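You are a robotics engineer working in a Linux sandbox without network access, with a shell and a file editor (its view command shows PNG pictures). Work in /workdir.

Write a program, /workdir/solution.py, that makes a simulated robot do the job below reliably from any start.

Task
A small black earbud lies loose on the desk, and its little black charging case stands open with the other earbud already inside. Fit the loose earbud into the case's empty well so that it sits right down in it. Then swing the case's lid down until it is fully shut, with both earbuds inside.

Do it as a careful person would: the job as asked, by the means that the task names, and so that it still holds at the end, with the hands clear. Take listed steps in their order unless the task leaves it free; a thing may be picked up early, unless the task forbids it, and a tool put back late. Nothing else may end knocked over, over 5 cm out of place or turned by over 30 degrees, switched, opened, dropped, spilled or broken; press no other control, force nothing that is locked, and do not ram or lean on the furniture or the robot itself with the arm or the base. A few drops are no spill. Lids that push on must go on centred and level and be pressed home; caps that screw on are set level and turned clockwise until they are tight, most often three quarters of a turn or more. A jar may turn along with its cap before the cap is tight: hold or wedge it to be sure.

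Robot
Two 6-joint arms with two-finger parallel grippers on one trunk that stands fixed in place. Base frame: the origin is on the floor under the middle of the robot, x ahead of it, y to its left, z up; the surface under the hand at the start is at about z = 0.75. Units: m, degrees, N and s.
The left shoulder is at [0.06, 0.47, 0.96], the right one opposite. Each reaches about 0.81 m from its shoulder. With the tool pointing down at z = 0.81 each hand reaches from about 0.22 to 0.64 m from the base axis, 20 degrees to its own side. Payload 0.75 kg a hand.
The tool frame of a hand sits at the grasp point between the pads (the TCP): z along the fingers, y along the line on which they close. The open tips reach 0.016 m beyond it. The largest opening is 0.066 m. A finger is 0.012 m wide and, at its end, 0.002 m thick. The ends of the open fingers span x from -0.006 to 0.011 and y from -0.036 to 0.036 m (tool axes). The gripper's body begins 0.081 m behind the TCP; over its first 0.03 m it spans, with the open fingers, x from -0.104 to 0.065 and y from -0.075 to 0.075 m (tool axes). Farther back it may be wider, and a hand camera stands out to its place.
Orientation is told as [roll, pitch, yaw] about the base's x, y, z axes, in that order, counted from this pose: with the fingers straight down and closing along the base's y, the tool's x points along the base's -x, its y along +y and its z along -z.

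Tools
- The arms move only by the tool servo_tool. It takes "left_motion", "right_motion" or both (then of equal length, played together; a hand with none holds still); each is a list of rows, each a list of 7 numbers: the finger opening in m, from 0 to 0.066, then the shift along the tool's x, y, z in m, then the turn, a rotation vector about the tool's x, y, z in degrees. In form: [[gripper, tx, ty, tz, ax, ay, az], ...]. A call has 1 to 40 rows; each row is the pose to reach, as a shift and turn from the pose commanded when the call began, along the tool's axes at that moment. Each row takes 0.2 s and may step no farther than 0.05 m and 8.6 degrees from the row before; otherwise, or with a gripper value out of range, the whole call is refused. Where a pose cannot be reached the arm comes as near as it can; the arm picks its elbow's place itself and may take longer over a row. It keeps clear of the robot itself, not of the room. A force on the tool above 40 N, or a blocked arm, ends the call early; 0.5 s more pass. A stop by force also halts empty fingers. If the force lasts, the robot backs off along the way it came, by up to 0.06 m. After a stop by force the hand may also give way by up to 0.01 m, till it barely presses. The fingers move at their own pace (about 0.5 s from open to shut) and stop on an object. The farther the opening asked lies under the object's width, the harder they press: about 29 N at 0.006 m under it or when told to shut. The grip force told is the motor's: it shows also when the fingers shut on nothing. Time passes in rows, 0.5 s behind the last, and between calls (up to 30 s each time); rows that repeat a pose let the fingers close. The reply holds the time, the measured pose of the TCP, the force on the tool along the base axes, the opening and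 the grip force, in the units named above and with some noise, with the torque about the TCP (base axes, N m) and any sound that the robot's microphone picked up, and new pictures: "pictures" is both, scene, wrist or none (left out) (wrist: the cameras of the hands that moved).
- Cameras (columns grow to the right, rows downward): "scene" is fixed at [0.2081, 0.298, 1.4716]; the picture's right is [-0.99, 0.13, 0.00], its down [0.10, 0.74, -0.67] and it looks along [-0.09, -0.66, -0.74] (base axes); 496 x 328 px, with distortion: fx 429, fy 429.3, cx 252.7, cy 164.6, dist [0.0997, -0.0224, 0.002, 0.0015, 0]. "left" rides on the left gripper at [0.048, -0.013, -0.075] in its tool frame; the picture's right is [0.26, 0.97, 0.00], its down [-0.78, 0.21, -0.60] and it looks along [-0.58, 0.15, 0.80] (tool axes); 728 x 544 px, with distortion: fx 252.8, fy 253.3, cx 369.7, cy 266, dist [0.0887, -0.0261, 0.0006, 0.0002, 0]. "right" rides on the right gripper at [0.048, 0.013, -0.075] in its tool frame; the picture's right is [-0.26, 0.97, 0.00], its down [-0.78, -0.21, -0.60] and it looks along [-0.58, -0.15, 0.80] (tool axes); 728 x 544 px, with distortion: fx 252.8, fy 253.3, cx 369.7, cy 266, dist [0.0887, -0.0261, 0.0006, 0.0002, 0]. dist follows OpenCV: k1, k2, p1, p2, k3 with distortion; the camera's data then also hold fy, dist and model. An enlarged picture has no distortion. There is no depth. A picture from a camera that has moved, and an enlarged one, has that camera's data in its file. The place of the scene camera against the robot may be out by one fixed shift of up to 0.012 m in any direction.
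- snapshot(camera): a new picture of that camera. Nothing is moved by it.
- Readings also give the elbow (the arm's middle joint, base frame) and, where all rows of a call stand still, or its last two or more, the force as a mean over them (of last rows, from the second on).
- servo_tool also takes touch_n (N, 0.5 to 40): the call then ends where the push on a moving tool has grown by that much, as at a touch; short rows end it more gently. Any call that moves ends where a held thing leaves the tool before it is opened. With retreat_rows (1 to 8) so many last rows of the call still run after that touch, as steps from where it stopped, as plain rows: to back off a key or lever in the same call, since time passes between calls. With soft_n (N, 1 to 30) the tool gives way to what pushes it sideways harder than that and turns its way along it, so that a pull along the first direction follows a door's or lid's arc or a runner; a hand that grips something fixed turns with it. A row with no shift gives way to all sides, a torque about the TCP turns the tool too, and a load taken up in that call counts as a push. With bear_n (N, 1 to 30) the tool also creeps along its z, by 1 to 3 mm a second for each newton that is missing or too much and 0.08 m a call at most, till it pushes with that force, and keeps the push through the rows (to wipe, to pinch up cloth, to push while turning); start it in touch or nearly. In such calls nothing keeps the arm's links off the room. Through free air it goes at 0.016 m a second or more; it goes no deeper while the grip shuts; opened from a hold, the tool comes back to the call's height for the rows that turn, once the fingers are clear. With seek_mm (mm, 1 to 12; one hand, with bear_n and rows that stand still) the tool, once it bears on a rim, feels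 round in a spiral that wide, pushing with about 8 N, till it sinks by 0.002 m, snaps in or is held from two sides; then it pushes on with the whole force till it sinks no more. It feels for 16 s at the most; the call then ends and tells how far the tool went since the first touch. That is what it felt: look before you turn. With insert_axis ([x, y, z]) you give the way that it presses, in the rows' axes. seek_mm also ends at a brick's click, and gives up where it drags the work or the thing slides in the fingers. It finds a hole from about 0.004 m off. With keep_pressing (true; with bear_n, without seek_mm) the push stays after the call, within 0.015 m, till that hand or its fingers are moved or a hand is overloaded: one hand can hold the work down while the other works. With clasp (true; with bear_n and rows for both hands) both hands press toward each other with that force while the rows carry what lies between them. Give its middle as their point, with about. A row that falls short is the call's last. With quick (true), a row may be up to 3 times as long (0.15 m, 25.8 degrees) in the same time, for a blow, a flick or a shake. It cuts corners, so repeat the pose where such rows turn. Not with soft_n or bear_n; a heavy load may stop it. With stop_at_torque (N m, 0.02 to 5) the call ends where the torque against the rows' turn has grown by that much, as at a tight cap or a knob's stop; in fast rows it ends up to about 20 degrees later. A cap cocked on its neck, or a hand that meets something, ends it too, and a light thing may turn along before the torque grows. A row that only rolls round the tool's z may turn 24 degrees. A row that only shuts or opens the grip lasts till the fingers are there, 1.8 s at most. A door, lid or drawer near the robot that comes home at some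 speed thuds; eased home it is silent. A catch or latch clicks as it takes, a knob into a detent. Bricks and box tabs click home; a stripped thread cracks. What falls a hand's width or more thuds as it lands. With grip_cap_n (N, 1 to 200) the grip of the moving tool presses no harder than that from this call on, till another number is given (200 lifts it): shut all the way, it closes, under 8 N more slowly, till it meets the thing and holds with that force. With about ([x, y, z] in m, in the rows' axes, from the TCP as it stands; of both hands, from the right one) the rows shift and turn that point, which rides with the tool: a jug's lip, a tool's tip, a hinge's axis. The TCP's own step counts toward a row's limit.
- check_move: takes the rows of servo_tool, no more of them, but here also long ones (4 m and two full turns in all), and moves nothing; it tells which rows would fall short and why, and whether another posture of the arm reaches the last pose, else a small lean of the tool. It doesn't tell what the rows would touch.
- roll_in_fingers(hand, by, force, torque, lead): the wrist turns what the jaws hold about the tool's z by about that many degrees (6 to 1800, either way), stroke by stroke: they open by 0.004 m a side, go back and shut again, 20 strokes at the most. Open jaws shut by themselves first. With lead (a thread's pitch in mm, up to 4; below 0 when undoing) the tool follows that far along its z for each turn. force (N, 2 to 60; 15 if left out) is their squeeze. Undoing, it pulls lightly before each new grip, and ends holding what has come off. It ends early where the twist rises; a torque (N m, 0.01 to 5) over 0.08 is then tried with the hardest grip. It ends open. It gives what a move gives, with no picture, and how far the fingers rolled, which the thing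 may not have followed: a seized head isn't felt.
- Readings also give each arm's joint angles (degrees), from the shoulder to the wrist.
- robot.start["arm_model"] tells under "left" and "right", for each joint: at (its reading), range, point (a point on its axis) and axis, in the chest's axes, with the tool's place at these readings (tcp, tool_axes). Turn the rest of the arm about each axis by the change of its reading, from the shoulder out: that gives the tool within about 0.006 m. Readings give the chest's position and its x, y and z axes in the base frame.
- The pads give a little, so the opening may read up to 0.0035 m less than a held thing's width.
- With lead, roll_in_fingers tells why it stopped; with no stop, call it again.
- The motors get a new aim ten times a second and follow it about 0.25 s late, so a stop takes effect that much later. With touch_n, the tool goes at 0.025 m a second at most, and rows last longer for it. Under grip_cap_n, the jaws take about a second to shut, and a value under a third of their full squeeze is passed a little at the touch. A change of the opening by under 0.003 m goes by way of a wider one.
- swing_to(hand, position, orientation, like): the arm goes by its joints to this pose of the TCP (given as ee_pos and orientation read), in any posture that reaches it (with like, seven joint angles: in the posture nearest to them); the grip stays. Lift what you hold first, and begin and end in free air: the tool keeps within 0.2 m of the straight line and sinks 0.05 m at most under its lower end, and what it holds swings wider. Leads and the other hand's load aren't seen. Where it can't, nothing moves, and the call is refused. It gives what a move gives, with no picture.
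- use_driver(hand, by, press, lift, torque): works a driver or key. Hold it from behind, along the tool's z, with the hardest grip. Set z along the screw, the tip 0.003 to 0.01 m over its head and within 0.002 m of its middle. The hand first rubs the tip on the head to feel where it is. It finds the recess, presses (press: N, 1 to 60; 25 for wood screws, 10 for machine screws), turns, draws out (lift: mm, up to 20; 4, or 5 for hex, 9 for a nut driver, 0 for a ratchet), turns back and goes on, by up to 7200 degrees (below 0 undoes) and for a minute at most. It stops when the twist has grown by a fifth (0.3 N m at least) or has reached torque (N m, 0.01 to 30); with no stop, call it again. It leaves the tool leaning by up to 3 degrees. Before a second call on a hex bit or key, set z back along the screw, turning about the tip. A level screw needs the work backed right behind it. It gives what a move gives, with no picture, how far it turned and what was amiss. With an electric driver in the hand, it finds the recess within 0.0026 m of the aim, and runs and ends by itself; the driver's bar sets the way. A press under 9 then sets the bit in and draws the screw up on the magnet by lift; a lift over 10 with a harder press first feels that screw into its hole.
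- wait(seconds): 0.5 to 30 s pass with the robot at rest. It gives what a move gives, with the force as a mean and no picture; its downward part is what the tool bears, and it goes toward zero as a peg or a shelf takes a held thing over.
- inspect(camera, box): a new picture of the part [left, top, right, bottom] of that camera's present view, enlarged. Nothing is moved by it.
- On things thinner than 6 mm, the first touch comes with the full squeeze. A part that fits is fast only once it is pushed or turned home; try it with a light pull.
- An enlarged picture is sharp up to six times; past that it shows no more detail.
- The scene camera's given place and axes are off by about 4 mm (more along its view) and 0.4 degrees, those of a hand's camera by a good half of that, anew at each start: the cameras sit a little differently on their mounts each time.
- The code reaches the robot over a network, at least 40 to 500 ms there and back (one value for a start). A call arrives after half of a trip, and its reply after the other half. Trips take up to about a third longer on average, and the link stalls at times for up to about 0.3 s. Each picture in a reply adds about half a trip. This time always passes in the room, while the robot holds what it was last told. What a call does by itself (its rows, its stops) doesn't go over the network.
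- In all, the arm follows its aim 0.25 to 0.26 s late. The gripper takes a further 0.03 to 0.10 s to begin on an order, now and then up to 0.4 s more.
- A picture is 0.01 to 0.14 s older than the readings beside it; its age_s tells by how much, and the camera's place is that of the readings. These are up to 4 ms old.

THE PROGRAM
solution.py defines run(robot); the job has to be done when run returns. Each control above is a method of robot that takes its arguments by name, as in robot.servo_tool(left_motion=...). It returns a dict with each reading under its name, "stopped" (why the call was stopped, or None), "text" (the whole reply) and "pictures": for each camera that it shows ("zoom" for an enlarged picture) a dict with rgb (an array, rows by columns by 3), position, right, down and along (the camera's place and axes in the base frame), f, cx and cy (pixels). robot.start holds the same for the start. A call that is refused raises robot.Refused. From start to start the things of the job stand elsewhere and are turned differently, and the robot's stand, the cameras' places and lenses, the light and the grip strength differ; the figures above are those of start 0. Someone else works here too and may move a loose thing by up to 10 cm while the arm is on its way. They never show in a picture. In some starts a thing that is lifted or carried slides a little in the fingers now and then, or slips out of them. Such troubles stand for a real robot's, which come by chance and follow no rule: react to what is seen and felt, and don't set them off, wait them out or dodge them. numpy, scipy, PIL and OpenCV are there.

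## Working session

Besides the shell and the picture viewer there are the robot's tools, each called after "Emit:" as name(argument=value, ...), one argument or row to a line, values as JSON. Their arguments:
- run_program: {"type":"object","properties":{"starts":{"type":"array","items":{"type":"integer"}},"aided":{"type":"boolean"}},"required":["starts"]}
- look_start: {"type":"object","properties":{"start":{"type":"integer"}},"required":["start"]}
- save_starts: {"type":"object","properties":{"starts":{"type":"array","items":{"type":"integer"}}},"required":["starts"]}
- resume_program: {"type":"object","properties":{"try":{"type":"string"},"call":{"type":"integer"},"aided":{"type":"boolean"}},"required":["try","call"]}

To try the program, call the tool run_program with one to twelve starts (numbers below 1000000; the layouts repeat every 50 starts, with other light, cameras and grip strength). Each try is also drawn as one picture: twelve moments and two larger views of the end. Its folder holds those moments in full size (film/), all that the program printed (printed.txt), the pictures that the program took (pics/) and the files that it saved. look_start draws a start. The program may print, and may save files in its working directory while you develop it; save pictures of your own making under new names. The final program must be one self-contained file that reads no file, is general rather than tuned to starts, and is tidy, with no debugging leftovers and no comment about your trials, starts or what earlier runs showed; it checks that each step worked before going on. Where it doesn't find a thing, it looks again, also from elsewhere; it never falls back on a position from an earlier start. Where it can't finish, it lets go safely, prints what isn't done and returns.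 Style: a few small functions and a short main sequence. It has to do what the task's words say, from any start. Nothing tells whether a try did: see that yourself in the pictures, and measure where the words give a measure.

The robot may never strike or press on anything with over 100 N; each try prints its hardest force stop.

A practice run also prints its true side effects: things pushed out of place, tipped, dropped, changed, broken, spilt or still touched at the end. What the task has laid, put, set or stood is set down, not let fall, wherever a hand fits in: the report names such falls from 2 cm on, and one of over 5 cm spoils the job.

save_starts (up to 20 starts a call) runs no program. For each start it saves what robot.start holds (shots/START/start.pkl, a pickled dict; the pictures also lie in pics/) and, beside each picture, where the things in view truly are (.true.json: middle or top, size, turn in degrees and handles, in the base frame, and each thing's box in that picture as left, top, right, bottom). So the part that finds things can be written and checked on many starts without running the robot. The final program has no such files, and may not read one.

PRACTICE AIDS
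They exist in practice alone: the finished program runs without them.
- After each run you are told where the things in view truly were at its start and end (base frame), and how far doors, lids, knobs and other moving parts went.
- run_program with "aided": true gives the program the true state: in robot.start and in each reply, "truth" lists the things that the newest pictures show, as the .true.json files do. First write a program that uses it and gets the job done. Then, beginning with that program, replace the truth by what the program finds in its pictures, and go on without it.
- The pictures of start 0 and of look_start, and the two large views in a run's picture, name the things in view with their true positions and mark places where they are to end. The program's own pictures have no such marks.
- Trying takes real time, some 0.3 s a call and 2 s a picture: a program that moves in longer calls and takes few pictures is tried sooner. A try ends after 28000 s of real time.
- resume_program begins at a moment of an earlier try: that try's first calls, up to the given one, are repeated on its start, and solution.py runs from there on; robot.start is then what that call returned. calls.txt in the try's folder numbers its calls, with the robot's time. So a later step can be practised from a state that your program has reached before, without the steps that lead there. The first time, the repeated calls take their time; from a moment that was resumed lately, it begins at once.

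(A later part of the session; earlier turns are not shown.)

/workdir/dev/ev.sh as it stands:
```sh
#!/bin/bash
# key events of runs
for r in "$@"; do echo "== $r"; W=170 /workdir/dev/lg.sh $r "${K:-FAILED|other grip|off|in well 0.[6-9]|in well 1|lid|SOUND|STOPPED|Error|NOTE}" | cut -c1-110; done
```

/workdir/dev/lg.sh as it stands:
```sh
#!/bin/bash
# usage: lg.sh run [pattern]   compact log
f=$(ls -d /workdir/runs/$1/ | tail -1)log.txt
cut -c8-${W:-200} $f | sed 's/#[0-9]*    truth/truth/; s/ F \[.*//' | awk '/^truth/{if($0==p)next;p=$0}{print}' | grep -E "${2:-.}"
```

Emit:
run_program(
  starts=[122,130,131,133,134,135,137,170],
  aided=true,
)

```text
start 122: the program ran to its end; ended at 474 s after 208 calls; force stops 0; side effects: none; picture: runs/027_start122/film.png
truly, at the start (base frame, m): left earbud middle [0.239, 0.085, 0.759], turned -1.0 degrees; left earbud well top [0.28, -0.135, 0.754], turned -88.0 degrees; earbud case lid middle [0.309, -0.15, 0.784], turned to 105.0 degrees (shut 0.0, open 105.0); keyboard right alt key middle [0.389, -0.01, 0.759], slid to -0.0 (shut 0.0, open 0.002); keyboard space key middle [0.393, 0.064, 0.759], slid to -0.0 (shut 0.0, open 0.002); keyboard comma key middle [0.409, 0.016, 0.759], slid to -0.0 (shut 0.0, open 0.002); keyboard m key middle [0.41, 0.035, 0.759], slid to -0.0 (shut 0.0, open 0.002); keyboard dot key middle [0.408, -0.002, 0.759], slid to -0.0 (shut 0.0, open 0.002); keyboard n key middle [0.411, 0.053, 0.759], slid to -0.0 (shut 0.0, open 0.002); keyboard slash key middle [0.407, -0.021, 0.759], slid to -0.0 (shut 0.0, open 0.002); keyboard b key middle [0.412, 0.072, 0.759], slid to -0.0 (shut 0.0, open 0.002); keyboard menu key middle [0.387, -0.038, 0.759], slid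 to -0.0 (shut 0.0, open 0.002); keyboard k key middle [0.428, 0.025, 0.759], slid to -0.0 (shut 0.0, open 0.002); keyboard l key middle [0.427, 0.006, 0.759], slid to -0.0 (shut 0.0, open 0.002); keyboard j key middle [0.429, 0.043, 0.759], slid to -0.0 (shut 0.0, open 0.002); keyboard semicolon key middle [0.426, -0.012, 0.759], slid to -0.0 (shut 0.0, open 0.002)
truly, at the end (base frame, m): left earbud middle [0.276, -0.133, 0.763], turned -89.0 degrees; left earbud well top [0.276, -0.132, 0.754], turned -87.0 degrees; earbud case lid middle [0.276, -0.147, 0.777], turned to -0.0 degrees (shut 0.0, open 105.0); cord sleeve middle [0.316, 0.349, 0.758], turned -87.0 degrees; keyboard control key middle [0.4, 0.184, 0.759], slid to -0.0 (shut 0.0, open 0.002); keyboard function key middle [0.398, 0.158, 0.759], slid to -0.0 (shut 0.0, open 0.002); keyboard shift key middle [0.418, 0.176, 0.759], slid to -0.0 (shut 0.0, open 0.002); headphone lead middle [0.403, 0.353, 0.758]; upright mouse middle [0.448, -0.395, 0.792], turned -102.0 degrees; keyboard alt key middle [0.397, 0.135, 0.759], slid to -0.0 (shut 0.0, open 0.002); keyboard caps lock key middle [0.437, 0.179, 0.759], slid to -0.0 (shut 0.0, open 0.002); keyboard keypad enter key middle [0.387, -0.209, 0.759], slid to -0.0 (shut 0.0, open 0.002); keyboard z key middle [0.416, 0.146, 0.759], slid to -0.0 (shut 0.0, open 0.002); keyboard a key middle [0.435, 0.154, 0.759], slid to -0.0 (shut 0.0, open 0.002); keyboard keypad dot key middle [0.379, -0.19, 0.759], slid to -0.0 (shut 0.0, open 0.002); mouse mat middle [0.446, -0.363, 0.751], turned -94.0 degrees
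truly, parts that move: earbud case lid turns from 0 (shut) to 105 (open) degrees: 105 at the start, -0 to 105 on the way, -0 at the end; keyboard right alt key slides from 0 (shut) to 2 (open) mm: -0 at the start, -0 to -0 on the way, -0 at the end; keyboard space key slides from 0 (shut) to 2 (open) mm: -0 at the start, -0 to -0 on the way, -0 at the end; keyboard comma key slides from 0 (shut) to 2 (open) mm: -0 at the start, -0 to -0 on the way, -0 at the end; keyboard m key slides from 0 (shut) to 2 (open) mm: -0 at the start, -0 to -0 on the way, -0 at the end; keyboard dot key slides from 0 (shut) to 2 (open) mm: -0 at the start, -0 to -0 on the way, -0 at the end; keyboard n key slides from 0 (shut) to 2 (open) mm: -0 at the start, -0 to -0 on the way, -0 at the end; keyboard slash key slides from 0 (shut) to 2 (open) mm: -0 at the start, -0 to -0 on the way, -0 at the end
Trouble: a thing is not to be seen where it should be
Trouble: the earbud is not to be found
Trouble: the earbud is not to be found

start 130: the program ran to its end; ended at 211 s after 109 calls; force stops 0; side effects: none; picture: runs/027_start130/film.png
truly, at the start (base frame, m): left earbud middle [0.264, -0.041, 0.759], turned -58.0 degrees; left earbud well top [0.23, -0.185, 0.754], turned -88.0 degrees; earbud case lid middle [0.259, -0.2, 0.784], turned to 105.0 degrees (shut 0.0, open 105.0); keyboard n key middle [0.361, 0.003, 0.759], slid to -0.0 (shut 0.0, open 0.002); keyboard m key middle [0.36, -0.015, 0.759], slid to -0.0 (shut 0.0, open 0.002); keyboard space key middle [0.343, 0.014, 0.759], slid to -0.0 (shut 0.0, open 0.002); keyboard j key middle [0.379, -0.007, 0.759], slid to -0.0 (shut 0.0, open 0.002); keyboard b key middle [0.362, 0.022, 0.759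], slid to -0.0 (shut 0.0, open 0.002); keyboard comma key middle [0.359, -0.034, 0.759], slid to -0.0 (shut 0.0, open 0.002); keyboard h key middle [0.38, 0.011, 0.759], slid to -0.0 (shut 0.0, open 0.002); keyboard k key middle [0.378, -0.025, 0.759], slid to -0.0 (shut 0.0, open 0.002); keyboard keypad enter key middle [0.337, -0.259, 0.759], slid to -0.0 (shut 0.0, open 0.002); keyboard g key middle [0.381, 0.03, 0.759], slid to -0.0 (shut 0.0, open 0.002); keyboard u key middle [0.398, -0.003, 0.759], slid to -0.0 (shut 0.0, open 0.002); keyboard v key middle [0.363, 0.04, 0.759], slid to -0.0 (shut 0.0, open 0.002); keyboard l key middle [0.377, -0.044, 0.759], slid to -0.0 (shut 0.0, open 0.002)
truly, at the end (base frame, m): left earbud middle [0.224, -0.183, 0.763], turned -89.0 degrees; left earbud well top [0.225, -0.182, 0.754], turned -88.0 degrees; earbud case lid middle [0.225, -0.197, 0.777], turned to -0.0 degrees (shut 0.0, open 105.0); keyboard n key middle [0.361, 0.003, 0.759], slid to -0.0 (shut 0.0, open 0.002); keyboard space key middle [0.343, 0.014, 0.759], slid to -0.0 (shut 0.0, open 0.002); keyboard b key middle [0.362, 0.022, 0.759], slid to -0.0 (shut 0.0, open 0.002); keyboard m key middle [0.36, -0.015, 0.759], slid to -0.0 (shut 0.0, open 0.002); keyboard h key middle [0.38, 0.011, 0.759], slid to -0.0 (shut 0.0, open 0.002); keyboard j key middle [0.379, -0.007, 0.759], slid to -0.0 (shut 0.0, open 0.002); keyboard v key middle [0.363, 0.04, 0.759], slid to -0.0 (shut 0.0, open 0.002); keyboard g key middle [0.381, 0.03, 0.759], slid to -0.0 (shut 0.0, open 0.002); keyboard k key middle [0.378, -0.025, 0.759], slid to -0.0 (shut 0.0, open 0.002); keyboard comma key middle [0.359, -0.034, 0.759], slid to -0.0 (shut 0.0, open 0.002);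 keyboard keypad enter key middle [0.337, -0.259, 0.759], slid to -0.0 (shut 0.0, open 0.002); keyboard u key middle [0.398, -0.003, 0.759], slid to -0.0 (shut 0.0, open 0.002); keyboard y key middle [0.399, 0.015, 0.759], slid to -0.0 (shut 0.0, open 0.002)
truly, parts that move: earbud case lid turns from 0 (shut) to 105 (open) degrees: 105 at the start, -0 to 105 on the way, -0 at the end; keyboard n key slides from 0 (shut) to 2 (open) mm: -0 at the start, -0 to -0 on the way, -0 at the end; keyboard m key slides from 0 (shut) to 2 (open) mm: -0 at the start, -0 to -0 on the way, -0 at the end; keyboard space key slides from 0 (shut) to 2 (open) mm: -0 at the start, -0 to -0 on the way, -0 at the end; keyboard j key slides from 0 (shut) to 2 (open) mm: -0 at the start, -0 to -0 on the way, -0 at the end; keyboard b key slides from 0 (shut) to 2 (open) mm: -0 at the start, -0 to -0 on the way, -0 at the end; keyboard comma key slides from 0 (shut) to 2 (open) mm: -0 at the start, -0 to -0 on the way, -0 at the end; keyboard h key slides from 0 (shut) to 2 (open) mm: -0 at the start, -0 to -0 on the way, -0 at the end

start 131: the program ran to its end; ended at 137 s after 70 calls; force stops 0; side effects: none; picture: runs/027_start131/film.png
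truly, at the start (base frame, m): left earbud middle [0.259, -0.065, 0.759], turned 67.0 degrees; left earbud well top [0.28, -0.135, 0.754], turned -88.0 degrees; earbud case lid middle [0.309, -0.15, 0.784], turned to 105.0 degrees (shut 0.0, open 105.0); keyboard right alt key middle [0.389, -0.01, 0.759], slid to -0.0 (shut 0.0, open 0.002); keyboard menu key middle [0.387, -0.038, 0.759], slid to -0.0 (shut 0.0, open 0.002); keyboard right control key middle [0.386, -0.066, 0.759], slid to -0.0 (shut 0.0, open 0.002); keyboard slash key middle [0.407, -0.021, 0.759], slid to -0.0 (shut 0.0, open 0.002); keyboard dot key middle [0.408, -0.002, 0.759], slid to -0.0 (shut 0.0, open 0.002); keyboard right shift key middle [0.405, -0.055, 0.759], slid to -0.0 (shut 0.0, open 0.002); keyboard comma key middle [0.409, 0.016, 0.759], slid to -0.0 (shut 0.0, open 0.002); keyboard left arrow key middle [0.384, -0.093, 0.759], slid to -0.0 (shut 0.0, open 0.002); keyboard space key middle [0.393, 0.064, 0.759], slid to -0.0 (shut 0.0, open 0.002); keyboard m key middle [0.41, 0.035, 0.759], slid to -0.0 (shut 0.0, open 0.002); keyboard semicolon key middle [0.426, -0.012, 0.759], slid to -0.0 (shut 0.0, open 0.002); keyboard quote key middle [0.425, -0.031, 0.759], slid to -0.0 (shut 0.0, open 0.002); keyboard down arrow key middle [0.383, -0.112, 0.759], slid to -0.0 (shut 0.0, open 0.002)
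truly, at the end (base frame, m): left earbud middle [0.275, -0.134, 0.763], turned -89.0 degrees; left earbud well top [0.276, -0.133, 0.754], turned -87.0 degrees; earbud case lid middle [0.276, -0.148, 0.777], turned to -0.0 degrees (shut 0.0, open 105.0); left monitor power button middle [0.493, -0.266, 1.101], slid to -0.0 (shut 0.0, open 0.002); cord sleeve middle [0.316, 0.349, 0.758], turned -87.0 degrees; keyboard control key middle [0.4, 0.184, 0.759], slid to -0.0 (shut 0.0, open 0.002); upper mouse button middle [0.474, -0.408, 0.813], slid to -0.0 (shut 0.0, open 0.001); keyboard function key middle [0.398, 0.158, 0.759], slid to -0.0 (shut 0.0, open 0.002); upright mouse middle [0.448, -0.395, 0.792], turned -102.0 degrees; keyboard shift key middle [0.418, 0.176, 0.759], slid to -0.0 (shut 0.0, open 0.002); headphone lead middle [0.403, 0.353, 0.758]; keyboard keypad enter key middle [0.387, -0.209, 0.759], slid to -0.0 (shut 0.0, open 0.002); keyboard alt key middle [0.397, 0.135, 0.759], slid to -0.0 (shut 0.0, open 0.002); keyboard caps lock key middle [0.437, 0.179, 0.759], slid to -0.0 (shut 0.0, open 0.002); keyboard z key middle [0.416, 0.146, 0.759], slid to -0.0 (shut 0.0, open 0.002); keyboard keypad dot key middle [0.379, -0.19, 0.759], slid to -0.0 (shut 0.0, open 0.002)
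truly, parts that move: earbud case lid turns from 0 (shut) to 105 (open) degrees: 105 at the start, -0 to 105 on the way, -0 at the end; keyboard right alt key slides from 0 (shut) to 2 (open) mm: -0 at the start, -0 to -0 on the way, -0 at the end; keyboard menu key slides from 0 (shut) to 2 (open) mm: -0 at the start, -0 to -0 on the way, -0 at the end; keyboard right control key slides from 0 (shut) to 2 (open) mm: -0 at the start, -0 to -0 on the way, -0 at the end; keyboard slash key slides from 0 (shut) to 2 (open) mm: -0 at the start, -0 to -0 on the way, -0 at the end; keyboard dot key slides from 0 (shut) to 2 (open) mm: -0 at the start, -0 to -0 on the way, -0 at the end; keyboard right shift key slides from 0 (shut) to 2 (open) mm: -0 at the start, -0 to -0 on the way, -0 at the end; keyboard comma key slides from 0 (shut) to 2 (open) mm: -0 at the start, -0 to -0 on the way, -0 at the end

start 133: the program ran to its end; ended at 151 s after 77 calls; force stops 0; side effects: none; picture: runs/027_start133/film.png
truly, at the start (base frame, m): left earbud middle [0.263, 0.013, 0.759], turned 28.0 degrees; left earbud well top [0.28, -0.135, 0.754], turned -88.0 degrees; earbud case lid middle [0.309, -0.15, 0.784], turned to 105.0 degrees (shut 0.0, open 105.0); left monitor power button middle [0.493, -0.266, 1.101], slid to -0.0 (shut 0.0, open 0.002); right monitor middle [0.356, -0.529, 1.235], turned to -0.0 degrees (shut 0.0, open 14.0); upper mouse button middle [0.474, -0.408, 0.813], slid to -0.0 (shut 0.0, open 0.001); upright mouse middle [0.448, -0.395, 0.792], turned -102.0 degrees; left monitor middle [0.535, -0.027, 1.23], turned to -0.0 degrees (shut 0.0, open 14.0); mouse mat middle [0.446, -0.363, 0.751], turned -94.0 degrees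; keyboard keypad enter key middle [0.387, -0.209, 0.759], slid to -0.0 (shut 0.0, open 0.002); keyboard right alt key middle [0.389, -0.01, 0.759], slid to -0.0 (shut 0.0, open 0.002); keyboard space key middle [0.393, 0.064, 0.759], slid to -0.0 (shut 0.0, open 0.002); keyboard menu key middle [0.387, -0.038, 0.759], slid to -0.0 (shut 0.0, open 0.002); keyboard keypad dot key middle [0.379, -0.19, 0.759], slid to -0.0 (shut 0.0, open 0.002); keyboard comma key middle [0.409, 0.016, 0.759], slid to -0.0 (shut 0.0, open 0.002); keyboard m key middle [0.41, 0.035, 0.759], slid to -0.0 (shut 0.0, open 0.002)
truly, at the end (base frame, m): left earbud middle [0.278, -0.135, 0.763], turned -90.0 degrees; left earbud well top [0.278, -0.135, 0.754], turned -87.0 degrees; earbud case lid middle [0.279, -0.15, 0.777], turned to -0.0 degrees (shut 0.0, open 105.0); left monitor power button middle [0.493, -0.266, 1.101], slid to -0.0 (shut 0.0, open 0.002); cord sleeve middle [0.316, 0.349, 0.758], turned -87.0 degrees; upper mouse button middle [0.474, -0.408, 0.813], slid to -0.0 (shut 0.0, open 0.001); keyboard control key middle [0.4, 0.184, 0.759], slid to -0.0 (shut 0.0, open 0.002); upright mouse middle [0.448, -0.395, 0.792], turned -102.0 degrees; keyboard function key middle [0.398, 0.158, 0.759], slid to -0.0 (shut 0.0, open 0.002); keyboard shift key middle [0.418, 0.176, 0.759], slid to -0.0 (shut 0.0, open 0.002); keyboard keypad enter key middle [0.387, -0.209, 0.759], slid to -0.0 (shut 0.0, open 0.002); headphone lead middle [0.403, 0.353, 0.758]; keyboard alt key middle [0.397, 0.135, 0.759], slid to -0.0 (shut 0.0, open 0.002); mouse mat middle [0.446, -0.363, 0.751], turned -94.0 degrees; keyboard caps lock key middle [0.437, 0.179, 0.759], slid to -0.0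 (shut 0.0, open 0.002); keyboard z key middle [0.416, 0.146, 0.759], slid to -0.0 (shut 0.0, open 0.002)
truly, parts that move: earbud case lid turns from 0 (shut) to 105 (open) degrees: 105 at the start, -0 to 105 on the way, -0 at the end; left monitor power button slides from 0 (shut) to 2 (open) mm: -0 at the start, -0 to -0 on the way, -0 at the end; right monitor turns from 0 (shut) to 14 (open) degrees: -0 at the start, -0 to -0 on the way, -0 at the end; upper mouse button slides from 0 (shut) to 1 (open) mm: -0 at the start, -0 to -0 on the way, -0 at the end; left monitor turns from 0 (shut) to 14 (open) degrees: -0 at the start, -0 to -0 on the way, -0 at the end; keyboard keypad enter key slides from 0 (shut) to 2 (open) mm: -0 at the start, -0 to -0 on the way, -0 at the end; keyboard right alt key slides from 0 (shut) to 2 (open) mm: -0 at the start, -0 to -0 on the way, -0 at the end; keyboard space key slides from 0 (shut) to 2 (open) mm: -0 at the start, -0 to -0 on the way, -0 at the end

start 134: the program ran to its end; ended at 237 s after 118 calls; force stops 0; side effects: none; picture: runs/027_start134/film.png
truly, at the start (base frame, m): left earbud middle [0.254, -0.024, 0.759], turned 151.0 degrees; left earbud well top [0.23, -0.135, 0.754], turned -88.0 degrees; earbud case lid middle [0.259, -0.15, 0.784], turned to 105.0 degrees (shut 0.0, open 105.0); keyboard menu key middle [0.337, -0.038, 0.759], slid to -0.0 (shut 0.0, open 0.002); keyboard right alt key middle [0.339, -0.01, 0.759], slid to -0.0 (shut 0.0, open 0.002); keyboard right control key middle [0.336, -0.066, 0.759], slid to -0.0 (shut 0.0, open 0.002); keyboard slash key middle [0.357, -0.021, 0.759], slid to -0.0 (shut 0.0, open 0.002); keyboard dot key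 middle [0.358, -0.002, 0.759], slid to -0.0 (shut 0.0, open 0.002); keyboard right shift key middle [0.355, -0.055, 0.759], slid to -0.0 (shut 0.0, open 0.002); keyboard comma key middle [0.359, 0.016, 0.759], slid to -0.0 (shut 0.0, open 0.002); keyboard left arrow key middle [0.334, -0.093, 0.759], slid to -0.0 (shut 0.0, open 0.002); keyboard quote key middle [0.375, -0.031, 0.759], slid to -0.0 (shut 0.0, open 0.002); keyboard semicolon key middle [0.376, -0.012, 0.759], slid to -0.0 (shut 0.0, open 0.002); keyboard m key middle [0.36, 0.035, 0.759], slid to -0.0 (shut 0.0, open 0.002); keyboard enter key middle [0.373, -0.061, 0.759], slid to -0.0 (shut 0.0, open 0.002); keyboard l key middle [0.377, 0.006, 0.759], slid to -0.0 (shut 0.0, open 0.002)
truly, at the end (base frame, m): left earbud middle [0.223, -0.135, 0.763], turned -89.0 degrees; left earbud well top [0.223, -0.134, 0.754], turned -87.0 degrees; earbud case lid middle [0.223, -0.149, 0.777], turned to -0.0 degrees (shut 0.0, open 105.0); left monitor power button middle [0.443, -0.266, 1.101], slid to -0.0 (shut 0.0, open 0.002); upright mouse middle [0.398, -0.395, 0.792], turned -102.0 degrees; keyboard control key middle [0.35, 0.184, 0.759], slid to -0.0 (shut 0.0, open 0.002); keyboard shift key middle [0.368, 0.176, 0.759], slid to -0.0 (shut 0.0, open 0.002); keyboard function key middle [0.348, 0.158, 0.759], slid to -0.0 (shut 0.0, open 0.002); cord sleeve middle [0.266, 0.349, 0.758], turned -87.0 degrees; keyboard caps lock key middle [0.387, 0.179, 0.759], slid to -0.0 (shut 0.0, open 0.002); mouse mat middle [0.396, -0.363, 0.751], turned -94.0 degrees; headphone lead middle [0.353, 0.353, 0.758]; keyboard tab key middle [0.405, 0.181, 0.759], slid to -0.0 (shut 0.0, open 0.002); keyboard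 z key middle [0.366, 0.146, 0.759], slid to -0.0 (shut 0.0, open 0.002); keyboard alt key middle [0.347, 0.135, 0.759], slid to -0.0 (shut 0.0, open 0.002); keyboard keypad enter key middle [0.337, -0.209, 0.759], slid to -0.0 (shut 0.0, open 0.002)
truly, parts that move: earbud case lid turns from 0 (shut) to 105 (open) degrees: 105 at the start, -0 to 105 on the way, -0 at the end; keyboard menu key slides from 0 (shut) to 2 (open) mm: -0 at the start, -0 to -0 on the way, -0 at the end; keyboard right alt key slides from 0 (shut) to 2 (open) mm: -0 at the start, -0 to -0 on the way, -0 at the end; keyboard right control key slides from 0 (shut) to 2 (open) mm: -0 at the start, -0 to -0 on the way, -0 at the end; keyboard slash key slides from 0 (shut) to 2 (open) mm: -0 at the start, -0 to -0 on the way, -0 at the end; keyboard dot key slides from 0 (shut) to 2 (open) mm: -0 at the start, -0 to -0 on the way, -0 at the end; keyboard right shift key slides from 0 (shut) to 2 (open) mm: -0 at the start, -0 to -0 on the way, -0 at the end; keyboard comma key slides from 0 (shut) to 2 (open) mm: -0 at the start, -0 to -0 on the way, -0 at the end
Trouble: a thing is not to be seen where it should be

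start 135: the program ran to its end; ended at 143 s after 75 calls; force stops 0; side effects: none; picture: runs/027_start135/film.png
truly, at the start (base frame, m): left earbud middle [0.322, -0.092, 0.759], turned -13.0 degrees; left earbud well top [0.28, -0.135, 0.754], turned -88.0 degrees; earbud case lid middle [0.309, -0.15, 0.784], turned to 105.0 degrees (shut 0.0, open 105.0); keyboard right alt key middle [0.389, -0.01, 0.759], slid to -0.0 (shut 0.0, open 0.002); keyboard menu key middle [0.387, -0.038, 0.759], slid to -0.0 (shut 0.0, open 0.002); keyboard right control key middle [0.386, -0.066, 0.759], slid to -0.0 (shut 0.0, open 0.002); keyboard slash key middle [0.407, -0.021, 0.759], slid to -0.0 (shut 0.0, open 0.002); keyboard dot key middle [0.408, -0.002, 0.759], slid to -0.0 (shut 0.0, open 0.002); keyboard comma key middle [0.409, 0.016, 0.759], slid to -0.0 (shut 0.0, open 0.002); keyboard right shift key middle [0.405, -0.055, 0.759], slid to -0.0 (shut 0.0, open 0.002); keyboard left arrow key middle [0.384, -0.093, 0.759], slid to -0.0 (shut 0.0, open 0.002); keyboard space key middle [0.393, 0.064, 0.759], slid to -0.0 (shut 0.0, open 0.002); keyboard m key middle [0.41, 0.035, 0.759], slid to -0.0 (shut 0.0, open 0.002); keyboard semicolon key middle [0.426, -0.012, 0.759], slid to -0.0 (shut 0.0, open 0.002); keyboard quote key middle [0.425, -0.031, 0.759], slid to -0.0 (shut 0.0, open 0.002); keyboard down arrow key middle [0.383, -0.112, 0.759], slid to -0.0 (shut 0.0, open 0.002)
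truly, at the end (base frame, m): left earbud middle [0.277, -0.133, 0.763], turned -89.0 degrees; left earbud well top [0.279, -0.132, 0.754], turned -87.0 degrees; earbud case lid middle [0.279, -0.147, 0.777], turned to -0.0 degrees (shut 0.0, open 105.0); left monitor power button middle [0.493, -0.266, 1.101], slid to -0.0 (shut 0.0, open 0.002); cord sleeve middle [0.316, 0.349, 0.758], turned -87.0 degrees; keyboard control key middle [0.4, 0.184, 0.759], slid to -0.0 (shut 0.0, open 0.002); upper mouse button middle [0.474, -0.408, 0.813], slid to -0.0 (shut 0.0, open 0.001); keyboard function key middle [0.398, 0.158, 0.759], slid to -0.0 (shut 0.0, open 0.002); keyboard shift key middle [0.418, 0.176, 0.759], slid to -0.0 (shut 0.0, open 0.002); upright mouse middle [0.448, -0.395, 0.792], turned -102.0 degrees; headphone lead middle [0.403, 0.353, 0.758]; keyboard alt key middle [0.397, 0.135, 0.759], slid to -0.0 (shut 0.0, open 0.002); keyboard caps lock key middle [0.437, 0.179, 0.759], slid to -0.0 (shut 0.0, open 0.002); keyboard z key middle [0.416, 0.146, 0.759], slid to -0.0 (shut 0.0, open 0.002); keyboard keypad enter key middle [0.387, -0.209, 0.759], slid to -0.0 (shut 0.0, open 0.002); keyboard a key middle [0.435, 0.154, 0.759], slid to -0.0 (shut 0.0, open 0.002)
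truly, parts that move: earbud case lid turns from 0 (shut) to 105 (open) degrees: 105 at the start, -0 to 105 on the way, -0 at the end; keyboard right alt key slides from 0 (shut) to 2 (open) mm: -0 at the start, -0 to -0 on the way, -0 at the end; keyboard menu key slides from 0 (shut) to 2 (open) mm: -0 at the start, -0 to -0 on the way, -0 at the end; keyboard right control key slides from 0 (shut) to 2 (open) mm: -0 at the start, -0 to -0 on the way, -0 at the end; keyboard slash key slides from 0 (shut) to 2 (open) mm: -0 at the start, -0 to -0 on the way, -0 at the end; keyboard dot key slides from 0 (shut) to 2 (open) mm: -0 at the start, -0 to -0 on the way, -0 at the end; keyboard comma key slides from 0 (shut) to 2 (open) mm: -0 at the start, -0 to -0 on the way, -0 at the end; keyboard right shift key slides from 0 (shut) to 2 (open) mm: -0 at the start, -0 to -0 on the way, -0 at the end

start 137: the program ran to its end; ended at 118 s after 72 calls; force stops 0; side effects: none; picture: runs/027_start137/film.png
truly, at the start (base frame, m): left earbud middle [0.219, 0.002, 0.759], turned -90.0 degrees; left earbud well top [0.28, -0.135, 0.754], turned -88.0 degrees; earbud case lid middle [0.309, -0.15, 0.784], turned to 105.0 degrees (shut 0.0, open 105.0); keyboard menu key middle [0.387, -0.038, 0.759], slid to -0.0 (shut 0.0, open 0.002); keyboard right alt key middle [0.389, -0.01, 0.759], slid to -0.0 (shut 0.0, open 0.002); keyboard right control key middle [0.386, -0.066, 0.759], slid to -0.0 (shut 0.0, open 0.002); keyboard slash key middle [0.407, -0.021, 0.759], slid to -0.0 (shut 0.0, open 0.002); keyboard left arrow key middle [0.384, -0.093, 0.759], slid to -0.0 (shut 0.0, open 0.002); keyboard right shift key middle [0.405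, -0.055, 0.759], slid to -0.0 (shut 0.0, open 0.002); keyboard dot key middle [0.408, -0.002, 0.759], slid to -0.0 (shut 0.0, open 0.002); keyboard comma key middle [0.409, 0.016, 0.759], slid to -0.0 (shut 0.0, open 0.002); keyboard down arrow key middle [0.383, -0.112, 0.759], slid to -0.0 (shut 0.0, open 0.002); earbud case middle [0.28, -0.15, 0.759], turned -90.0 degrees; keyboard m key middle [0.41, 0.035, 0.759], slid to -0.0 (shut 0.0, open 0.002); keyboard space key middle [0.393, 0.064, 0.759], slid to -0.0 (shut 0.0, open 0.002); keyboard quote key middle [0.425, -0.031, 0.759], slid to -0.0 (shut 0.0, open 0.002)
truly, at the end (base frame, m): left earbud middle [0.274, -0.135, 0.763], turned -89.0 degrees; left earbud well top [0.274, -0.134, 0.754], turned -87.0 degrees; earbud case lid middle [0.275, -0.149, 0.777], turned to -0.0 degrees (shut 0.0, open 105.0); left monitor power button middle [0.493, -0.266, 1.101], slid to -0.0 (shut 0.0, open 0.002); cord sleeve middle [0.316, 0.349, 0.758], turned -87.0 degrees; keyboard control key middle [0.4, 0.184, 0.759], slid to -0.0 (shut 0.0, open 0.002); upright mouse middle [0.448, -0.395, 0.792], turned -102.0 degrees; keyboard function key middle [0.398, 0.158, 0.759], slid to -0.0 (shut 0.0, open 0.002); keyboard shift key middle [0.418, 0.176, 0.759], slid to -0.0 (shut 0.0, open 0.002); keyboard keypad enter key middle [0.387, -0.209, 0.759], slid to -0.0 (shut 0.0, open 0.002); headphone lead middle [0.403, 0.353, 0.758]; keyboard alt key middle [0.397, 0.135, 0.759], slid to -0.0 (shut 0.0, open 0.002); mouse mat middle [0.446, -0.363, 0.751], turned -94.0 degrees; keyboard caps lock key middle [0.437, 0.179, 0.759], slid to -0.0 (shut 0.0, open 0.002); keyboard keypad dot key middle [0.379, -0.19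, 0.759], slid to -0.0 (shut 0.0, open 0.002); keyboard z key middle [0.416, 0.146, 0.759], slid to -0.0 (shut 0.0, open 0.002)
truly, parts that move: earbud case lid turns from 0 (shut) to 105 (open) degrees: 105 at the start, -0 to 105 on the way, -0 at the end; keyboard menu key slides from 0 (shut) to 2 (open) mm: -0 at the start, -0 to -0 on the way, -0 at the end; keyboard right alt key slides from 0 (shut) to 2 (open) mm: -0 at the start, -0 to -0 on the way, -0 at the end; keyboard right control key slides from 0 (shut) to 2 (open) mm: -0 at the start, -0 to -0 on the way, -0 at the end; keyboard slash key slides from 0 (shut) to 2 (open) mm: -0 at the start, -0 to -0 on the way, -0 at the end; keyboard left arrow key slides from 0 (shut) to 2 (open) mm: -0 at the start, -0 to -0 on the way, -0 at the end; keyboard right shift key slides from 0 (shut) to 2 (open) mm: -0 at the start, -0 to -0 on the way, -0 at the end; keyboard dot key slides from 0 (shut) to 2 (open) mm: -0 at the start, -0 to -0 on the way, -0 at the end

start 170: the program ran to its end; ended at 216 s after 97 calls; force stops 0; side effects: none; picture: runs/027_start170/film.png
truly, at the start (base frame, m): left earbud middle [0.321, -0.113, 0.759], turned 45.0 degrees; left earbud well top [0.28, -0.185, 0.754], turned -88.0 degrees; earbud case lid middle [0.309, -0.2, 0.784], turned to 105.0 degrees (shut 0.0, open 105.0); keyboard right alt key middle [0.389, -0.06, 0.759], slid to -0.0 (shut 0.0, open 0.002); keyboard menu key middle [0.387, -0.088, 0.759], slid to -0.0 (shut 0.0, open 0.002); keyboard space key middle [0.393, 0.014, 0.759], slid to -0.0 (shut 0.0, open 0.002); keyboard dot key middle [0.408, -0.052, 0.759], slid to -0.0 (shut 0.0, open 0.002); keyboard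 right control key middle [0.386, -0.116, 0.759], slid to -0.0 (shut 0.0, open 0.002); keyboard comma key middle [0.409, -0.034, 0.759], slid to -0.0 (shut 0.0, open 0.002); keyboard slash key middle [0.407, -0.071, 0.759], slid to -0.0 (shut 0.0, open 0.002); keyboard m key middle [0.41, -0.015, 0.759], slid to -0.0 (shut 0.0, open 0.002); keyboard n key middle [0.411, 0.003, 0.759], slid to -0.0 (shut 0.0, open 0.002); keyboard right shift key middle [0.405, -0.105, 0.759], slid to -0.0 (shut 0.0, open 0.002); keyboard left arrow key middle [0.384, -0.143, 0.759], slid to -0.0 (shut 0.0, open 0.002); keyboard l key middle [0.427, -0.044, 0.759], slid to -0.0 (shut 0.0, open 0.002); keyboard semicolon key middle [0.426, -0.062, 0.759], slid to -0.0 (shut 0.0, open 0.002)
truly, at the end (base frame, m): left earbud middle [0.278, -0.185, 0.763], turned -89.0 degrees; left earbud well top [0.279, -0.184, 0.754], turned -87.0 degrees; earbud case lid middle [0.279, -0.199, 0.777], turned to -0.0 degrees (shut 0.0, open 105.0); cord sleeve middle [0.316, 0.299, 0.758], turned -87.0 degrees; headphone lead middle [0.403, 0.303, 0.758]; keyboard keypad enter key middle [0.387, -0.259, 0.759], slid to -0.0 (shut 0.0, open 0.002); right earbud middle [0.279, -0.215, 0.763], turned -90.0 degrees; keyboard keypad dot key middle [0.379, -0.24, 0.759], slid to -0.0 (shut 0.0, open 0.002); keyboard keypad three key middle [0.397, -0.241, 0.759], slid to -0.0 (shut 0.0, open 0.002); earbud case middle [0.279, -0.199, 0.759], turned -89.0 degrees; keyboard keypad plus key middle [0.424, -0.261, 0.759], slid to -0.0 (shut 0.0, open 0.002); keyboard control key middle [0.4, 0.134, 0.759], slid to -0.0 (shut 0.0, open 0.002); keyboard keypad zero key middle [0.38, -0.213, 0.759], slid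 to -0.0 (shut 0.0, open 0.002); keyboard keypad six key middle [0.416, -0.242, 0.759], slid to -0.0 (shut 0.0, open 0.002); keyboard keypad two key middle [0.398, -0.223, 0.759], slid to -0.0 (shut 0.0, open 0.002); upper mouse button middle [0.474, -0.458, 0.813], slid to -0.0 (shut 0.0, open 0.001)
truly, parts that move: earbud case lid turns from 0 (shut) to 105 (open) degrees: 105 at the start, -0 to 105 on the way, -0 at the end; keyboard right alt key slides from 0 (shut) to 2 (open) mm: -0 at the start, -0 to -0 on the way, -0 at the end; keyboard menu key slides from 0 (shut) to 2 (open) mm: -0 at the start, -0 to -0 on the way, -0 at the end; keyboard space key slides from 0 (shut) to 2 (open) mm: -0 at the start, -0 to -0 on the way, -0 at the end; keyboard dot key slides from 0 (shut) to 2 (open) mm: -0 at the start, -0 to -0 on the way, -0 at the end; keyboard right control key slides from 0 (shut) to 2 (open) mm: -0 at the start, -0 to -0 on the way, -0 at the end; keyboard comma key slides from 0 (shut) to 2 (open) mm: -0 at the start, -0 to -0 on the way, -0 at the end; keyboard slash key slides from 0 (shut) to 2 (open) mm: -0 at the start, -0 to -0 on the way, -0 at the end
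Trouble: a thing is not to be seen where it should be
```

```bash
cd /workdir && K='FAILED|other grip|in well 1|opening 9.7|search v[0-9]* 3|^truth' dev/ev.sh 027_start122 | awk '/^truth/{k=$2$3; if(k==p)next; p=k} {print}' | cut -c1-100 | head -42; for s in 130 134 170; do K='FAILED|other grip|in well 1|opening 9.7' dev/ev.sh 027_start$s | cut -c1-90; done
```

```text
== 027_start122
truth ([0.239, 0.085, 0.759], -1.0, 0) ([0.28, -0.15, 0.759], -90.0, 0) 105.0
#15 search v11 3 2.6s 0.71 [243.8 79.9 750.0 | 0.0 0.0 0.0] 0.54 [210.9 -114.8 750.0 | 0.0 0.0 105.0
#18 other grip right ('[242.0 83.3 746.3 | yaw -47.3 tilt 12.0]', 'room 133.4')
truth ([0.242, 0.175, 0.759], -1.0, 0) None 105.0
#22 FAILED Trouble: a thing is not to be seen where it should be
#39 search v27 3 3.2s 0.53 [185.9 -147.7 750.0 | 0.0 0.0 180.0] 0.52 [211.1 -114.3 750.0 | 0.0 0.0 1
#43 search v33 3 3.3s 0.60 [281.3 -138.7 750.0 | -0.0 -0.0 -90.0] 0.51 [192.1 -242.5 750.0 | -0.0 -0
#46 search v38 3 3.6s 0.58 [267.0 269.5 750.0 | 0.0 0.0 180.0] 0.55 [275.6 186.6 750.0 | 0.0 0.0 150
#49 search v43 3 3.8s 0.49 [423.5 -50.6 750.0 | 0.0 0.0 90.0] 0.46 [278.8 -33.3 750.0 | 0.0 0.0 180.
#51 search v47 3 3.6s 0.48 [312.9 -131.9 750.0 | -0.0 -0.0 -90.0] 0.47 [276.7 -166.8 750.0 | 0.0 0.0
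#54 search v52 3 3.8s 0.51 [356.1 -263.6 750.0 | 0.0 0.0 165.0] 0.48 [280.4 -175.7 750.0 | -0.0 -0.0
#55 FAILED Trouble: the earbud is not to be found
#67 search v64 3 3.6s 0.53 [185.6 -148.7 750.0 | 0.0 0.0 180.0] 0.53 [211.3 -115.2 750.0 | 0.0 0.0 1
#70 search v69 3 3.3s 0.60 [281.3 -138.8 750.0 | -0.0 -0.0 -90.0] 0.53 [276.8 -39.2 750.0 | -0.0 -0.
#73 search v74 3 3.6s 0.57 [267.3 269.5 750.0 | 0.0 0.0 180.0] 0.53 [275.6 185.8 750.0 | 0.0 0.0 150
#76 search v79 3 3.6s 0.49 [383.4 -117.5 750.0 | 0.0 0.0 90.0] 0.46 [441.2 -66.3 750.0 | 0.0 0.0 165
#79 search v84 3 3.2s 0.51 [209.7 -113.2 750.0 | 0.0 0.0 105.0] 0.50 [312.9 -132.2 750.0 | -0.0 -0.0
#82 search v89 3 3.6s 0.51 [280.4 -175.6 750.0 | -0.0 -0.0 -135.0] 0.49 [356.1 -263.5 750.0 | 0.0 0.
#83 FAILED Trouble: the earbud is not to be found
#95 search v101 3 3.6s 0.53 [185.5 -148.1 750.0 | 0.0 0.0 180.0] 0.51 [211.0 -115.1 750.0 | 0.0 0.0 
#98 search v106 3 2.9s 0.59 [281.1 -138.5 750.0 | -0.0 -0.0 -90.0] 0.52 [191.2 -241.8 750.0 | -0.0 -
#101 search v111 3 3.2s 0.55 [267.5 268.9 750.0 | 0.0 0.0 180.0] 0.52 [275.6 186.2 750.0 | 0.0 0.0 1
#107 other grip right False
#113 search v117 3 3.4s 0.57 [245.3 171.4 750.0 | 0.0 0.0 0.0] 0.44 [264.8 361.8 750.0 | 0.0 0.0 0.0
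#118 other grip left ('[245.9 172.4 756.2 | yaw -1.6 tilt 0.0]', 'room 232.2')
#129 opening 9.7 -> 17.1 23.0 [242.2 170.7 756.6 | yaw -1.7 tilt 0.3]
truth ([0.244, 0.172, 0.772], -1.0, 1) None 105.0
truth ([0.306, -0.049, 0.776], -90.0, 0) ([0.28, -0.15, 0.759], -90.0, 0) 105.0
truth ([0.305, -0.047, 0.759], -90.0, 0) ([0.28, -0.15, 0.759], -90.0, 0) 105.0
#148 search v132 3 4.0s 0.82 [305.1 -48.9 750.0 | -0.0 -0.0 -90.0] 0.60 [305.7 -48.6 750.0 | 0.0 0.0
#165 opening 9.7 -> 14.8 32.9 [306.8 -48.7 749.4 | yaw -0.8 tilt 6.1]
truth ([0.305, -0.048, 0.767], -90.0, 0) ([0.28, -0.15, 0.759], -90.0, 0) 105.0
truth ([0.295, -0.089, 0.785], -90.0, 1) ([0.28, -0.15, 0.759], -90.0, 0) 105.0
truth ([0.28, -0.134, 0.786], -90.0, 1) ([0.28, -0.15, 0.759], -90.0, 0) 105.0
truth ([0.279, -0.136, 0.775], -90.0, 0) ([0.28, -0.15, 0.759], -90.0, 0) 105.0
truth ([0.28, -0.136, 0.775], -90.0, 1) ([0.28, -0.15, 0.759], -90.0, 0) 105.0
truth ([0.28, -0.135, 0.775], -90.0, 1) ([0.28, -0.15, 0.759], -90.0, 0) 105.0
truth ([0.28, -0.133, 0.764], -90.0, 1) ([0.28, -0.149, 0.759], -90.0, 0) 105.0
truth ([0.28, -0.134, 0.763], -89.0, 0) ([0.281, -0.148, 0.759], -89.0, 0) 105.0
#192 in well 1 [0.6 -0.4 0.6 | 0.2 1.7 -0.4]
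truth ([0.276, -0.133, 0.763], -89.0, 0) ([0.276, -0.147, 0.759], -89.0, 0) -0.0
== 027_start130
#19 other grip right ('[264.6 -38.5 753.5 | yaw -58.0 tilt 0.0]', 'room 69.6')
#32 opening 9.7 -> 17.4 22.7 [259.9 -34.1 754.8 | yaw -57.1 tilt 0.3]
#72 opening 9.7 -> 15.100000000000001 21.7 [251.0 -100.6 755.0 | yaw 0.1 tilt 6.0]
#93 in well 1 [0.9 -0.5 0.5 | 0.4 1.4 0.3]
== 027_start134
#18 other grip right ('[258.0 -27.5 763.6 | yaw 152.2 tilt 0.0]', 'room 39.9')
#24 FAILED Trouble: a thing is not to be seen where it should be
#44 other grip right ('[268.9 56.3 762.9 | yaw -19.6 tilt 12.0]', 'room 111.8')
#52 opening 9.7 -> 17.1 18.1 [273.0 55.7 761.3 | yaw -20.0 tilt 12.2]
#81 opening 9.7 -> 15.0 24.9 [258.2 -48.6 759.7 | yaw -1.1 tilt 6.2]
#102 in well 1 [0.7 -0.4 0.1 | -0.1 1.4 0.2]
== 027_start170
#26 FAILED Trouble: a thing is not to be seen where it should be
#59 opening 9.7 -> 15.299999999999999 22.3 [325.5 -37.4 752.1 | yaw 155.0 tilt 6.0]
#81 in well 1 [1.2 -1.0 -0.2 | 0.1 0.8 0.1]
```

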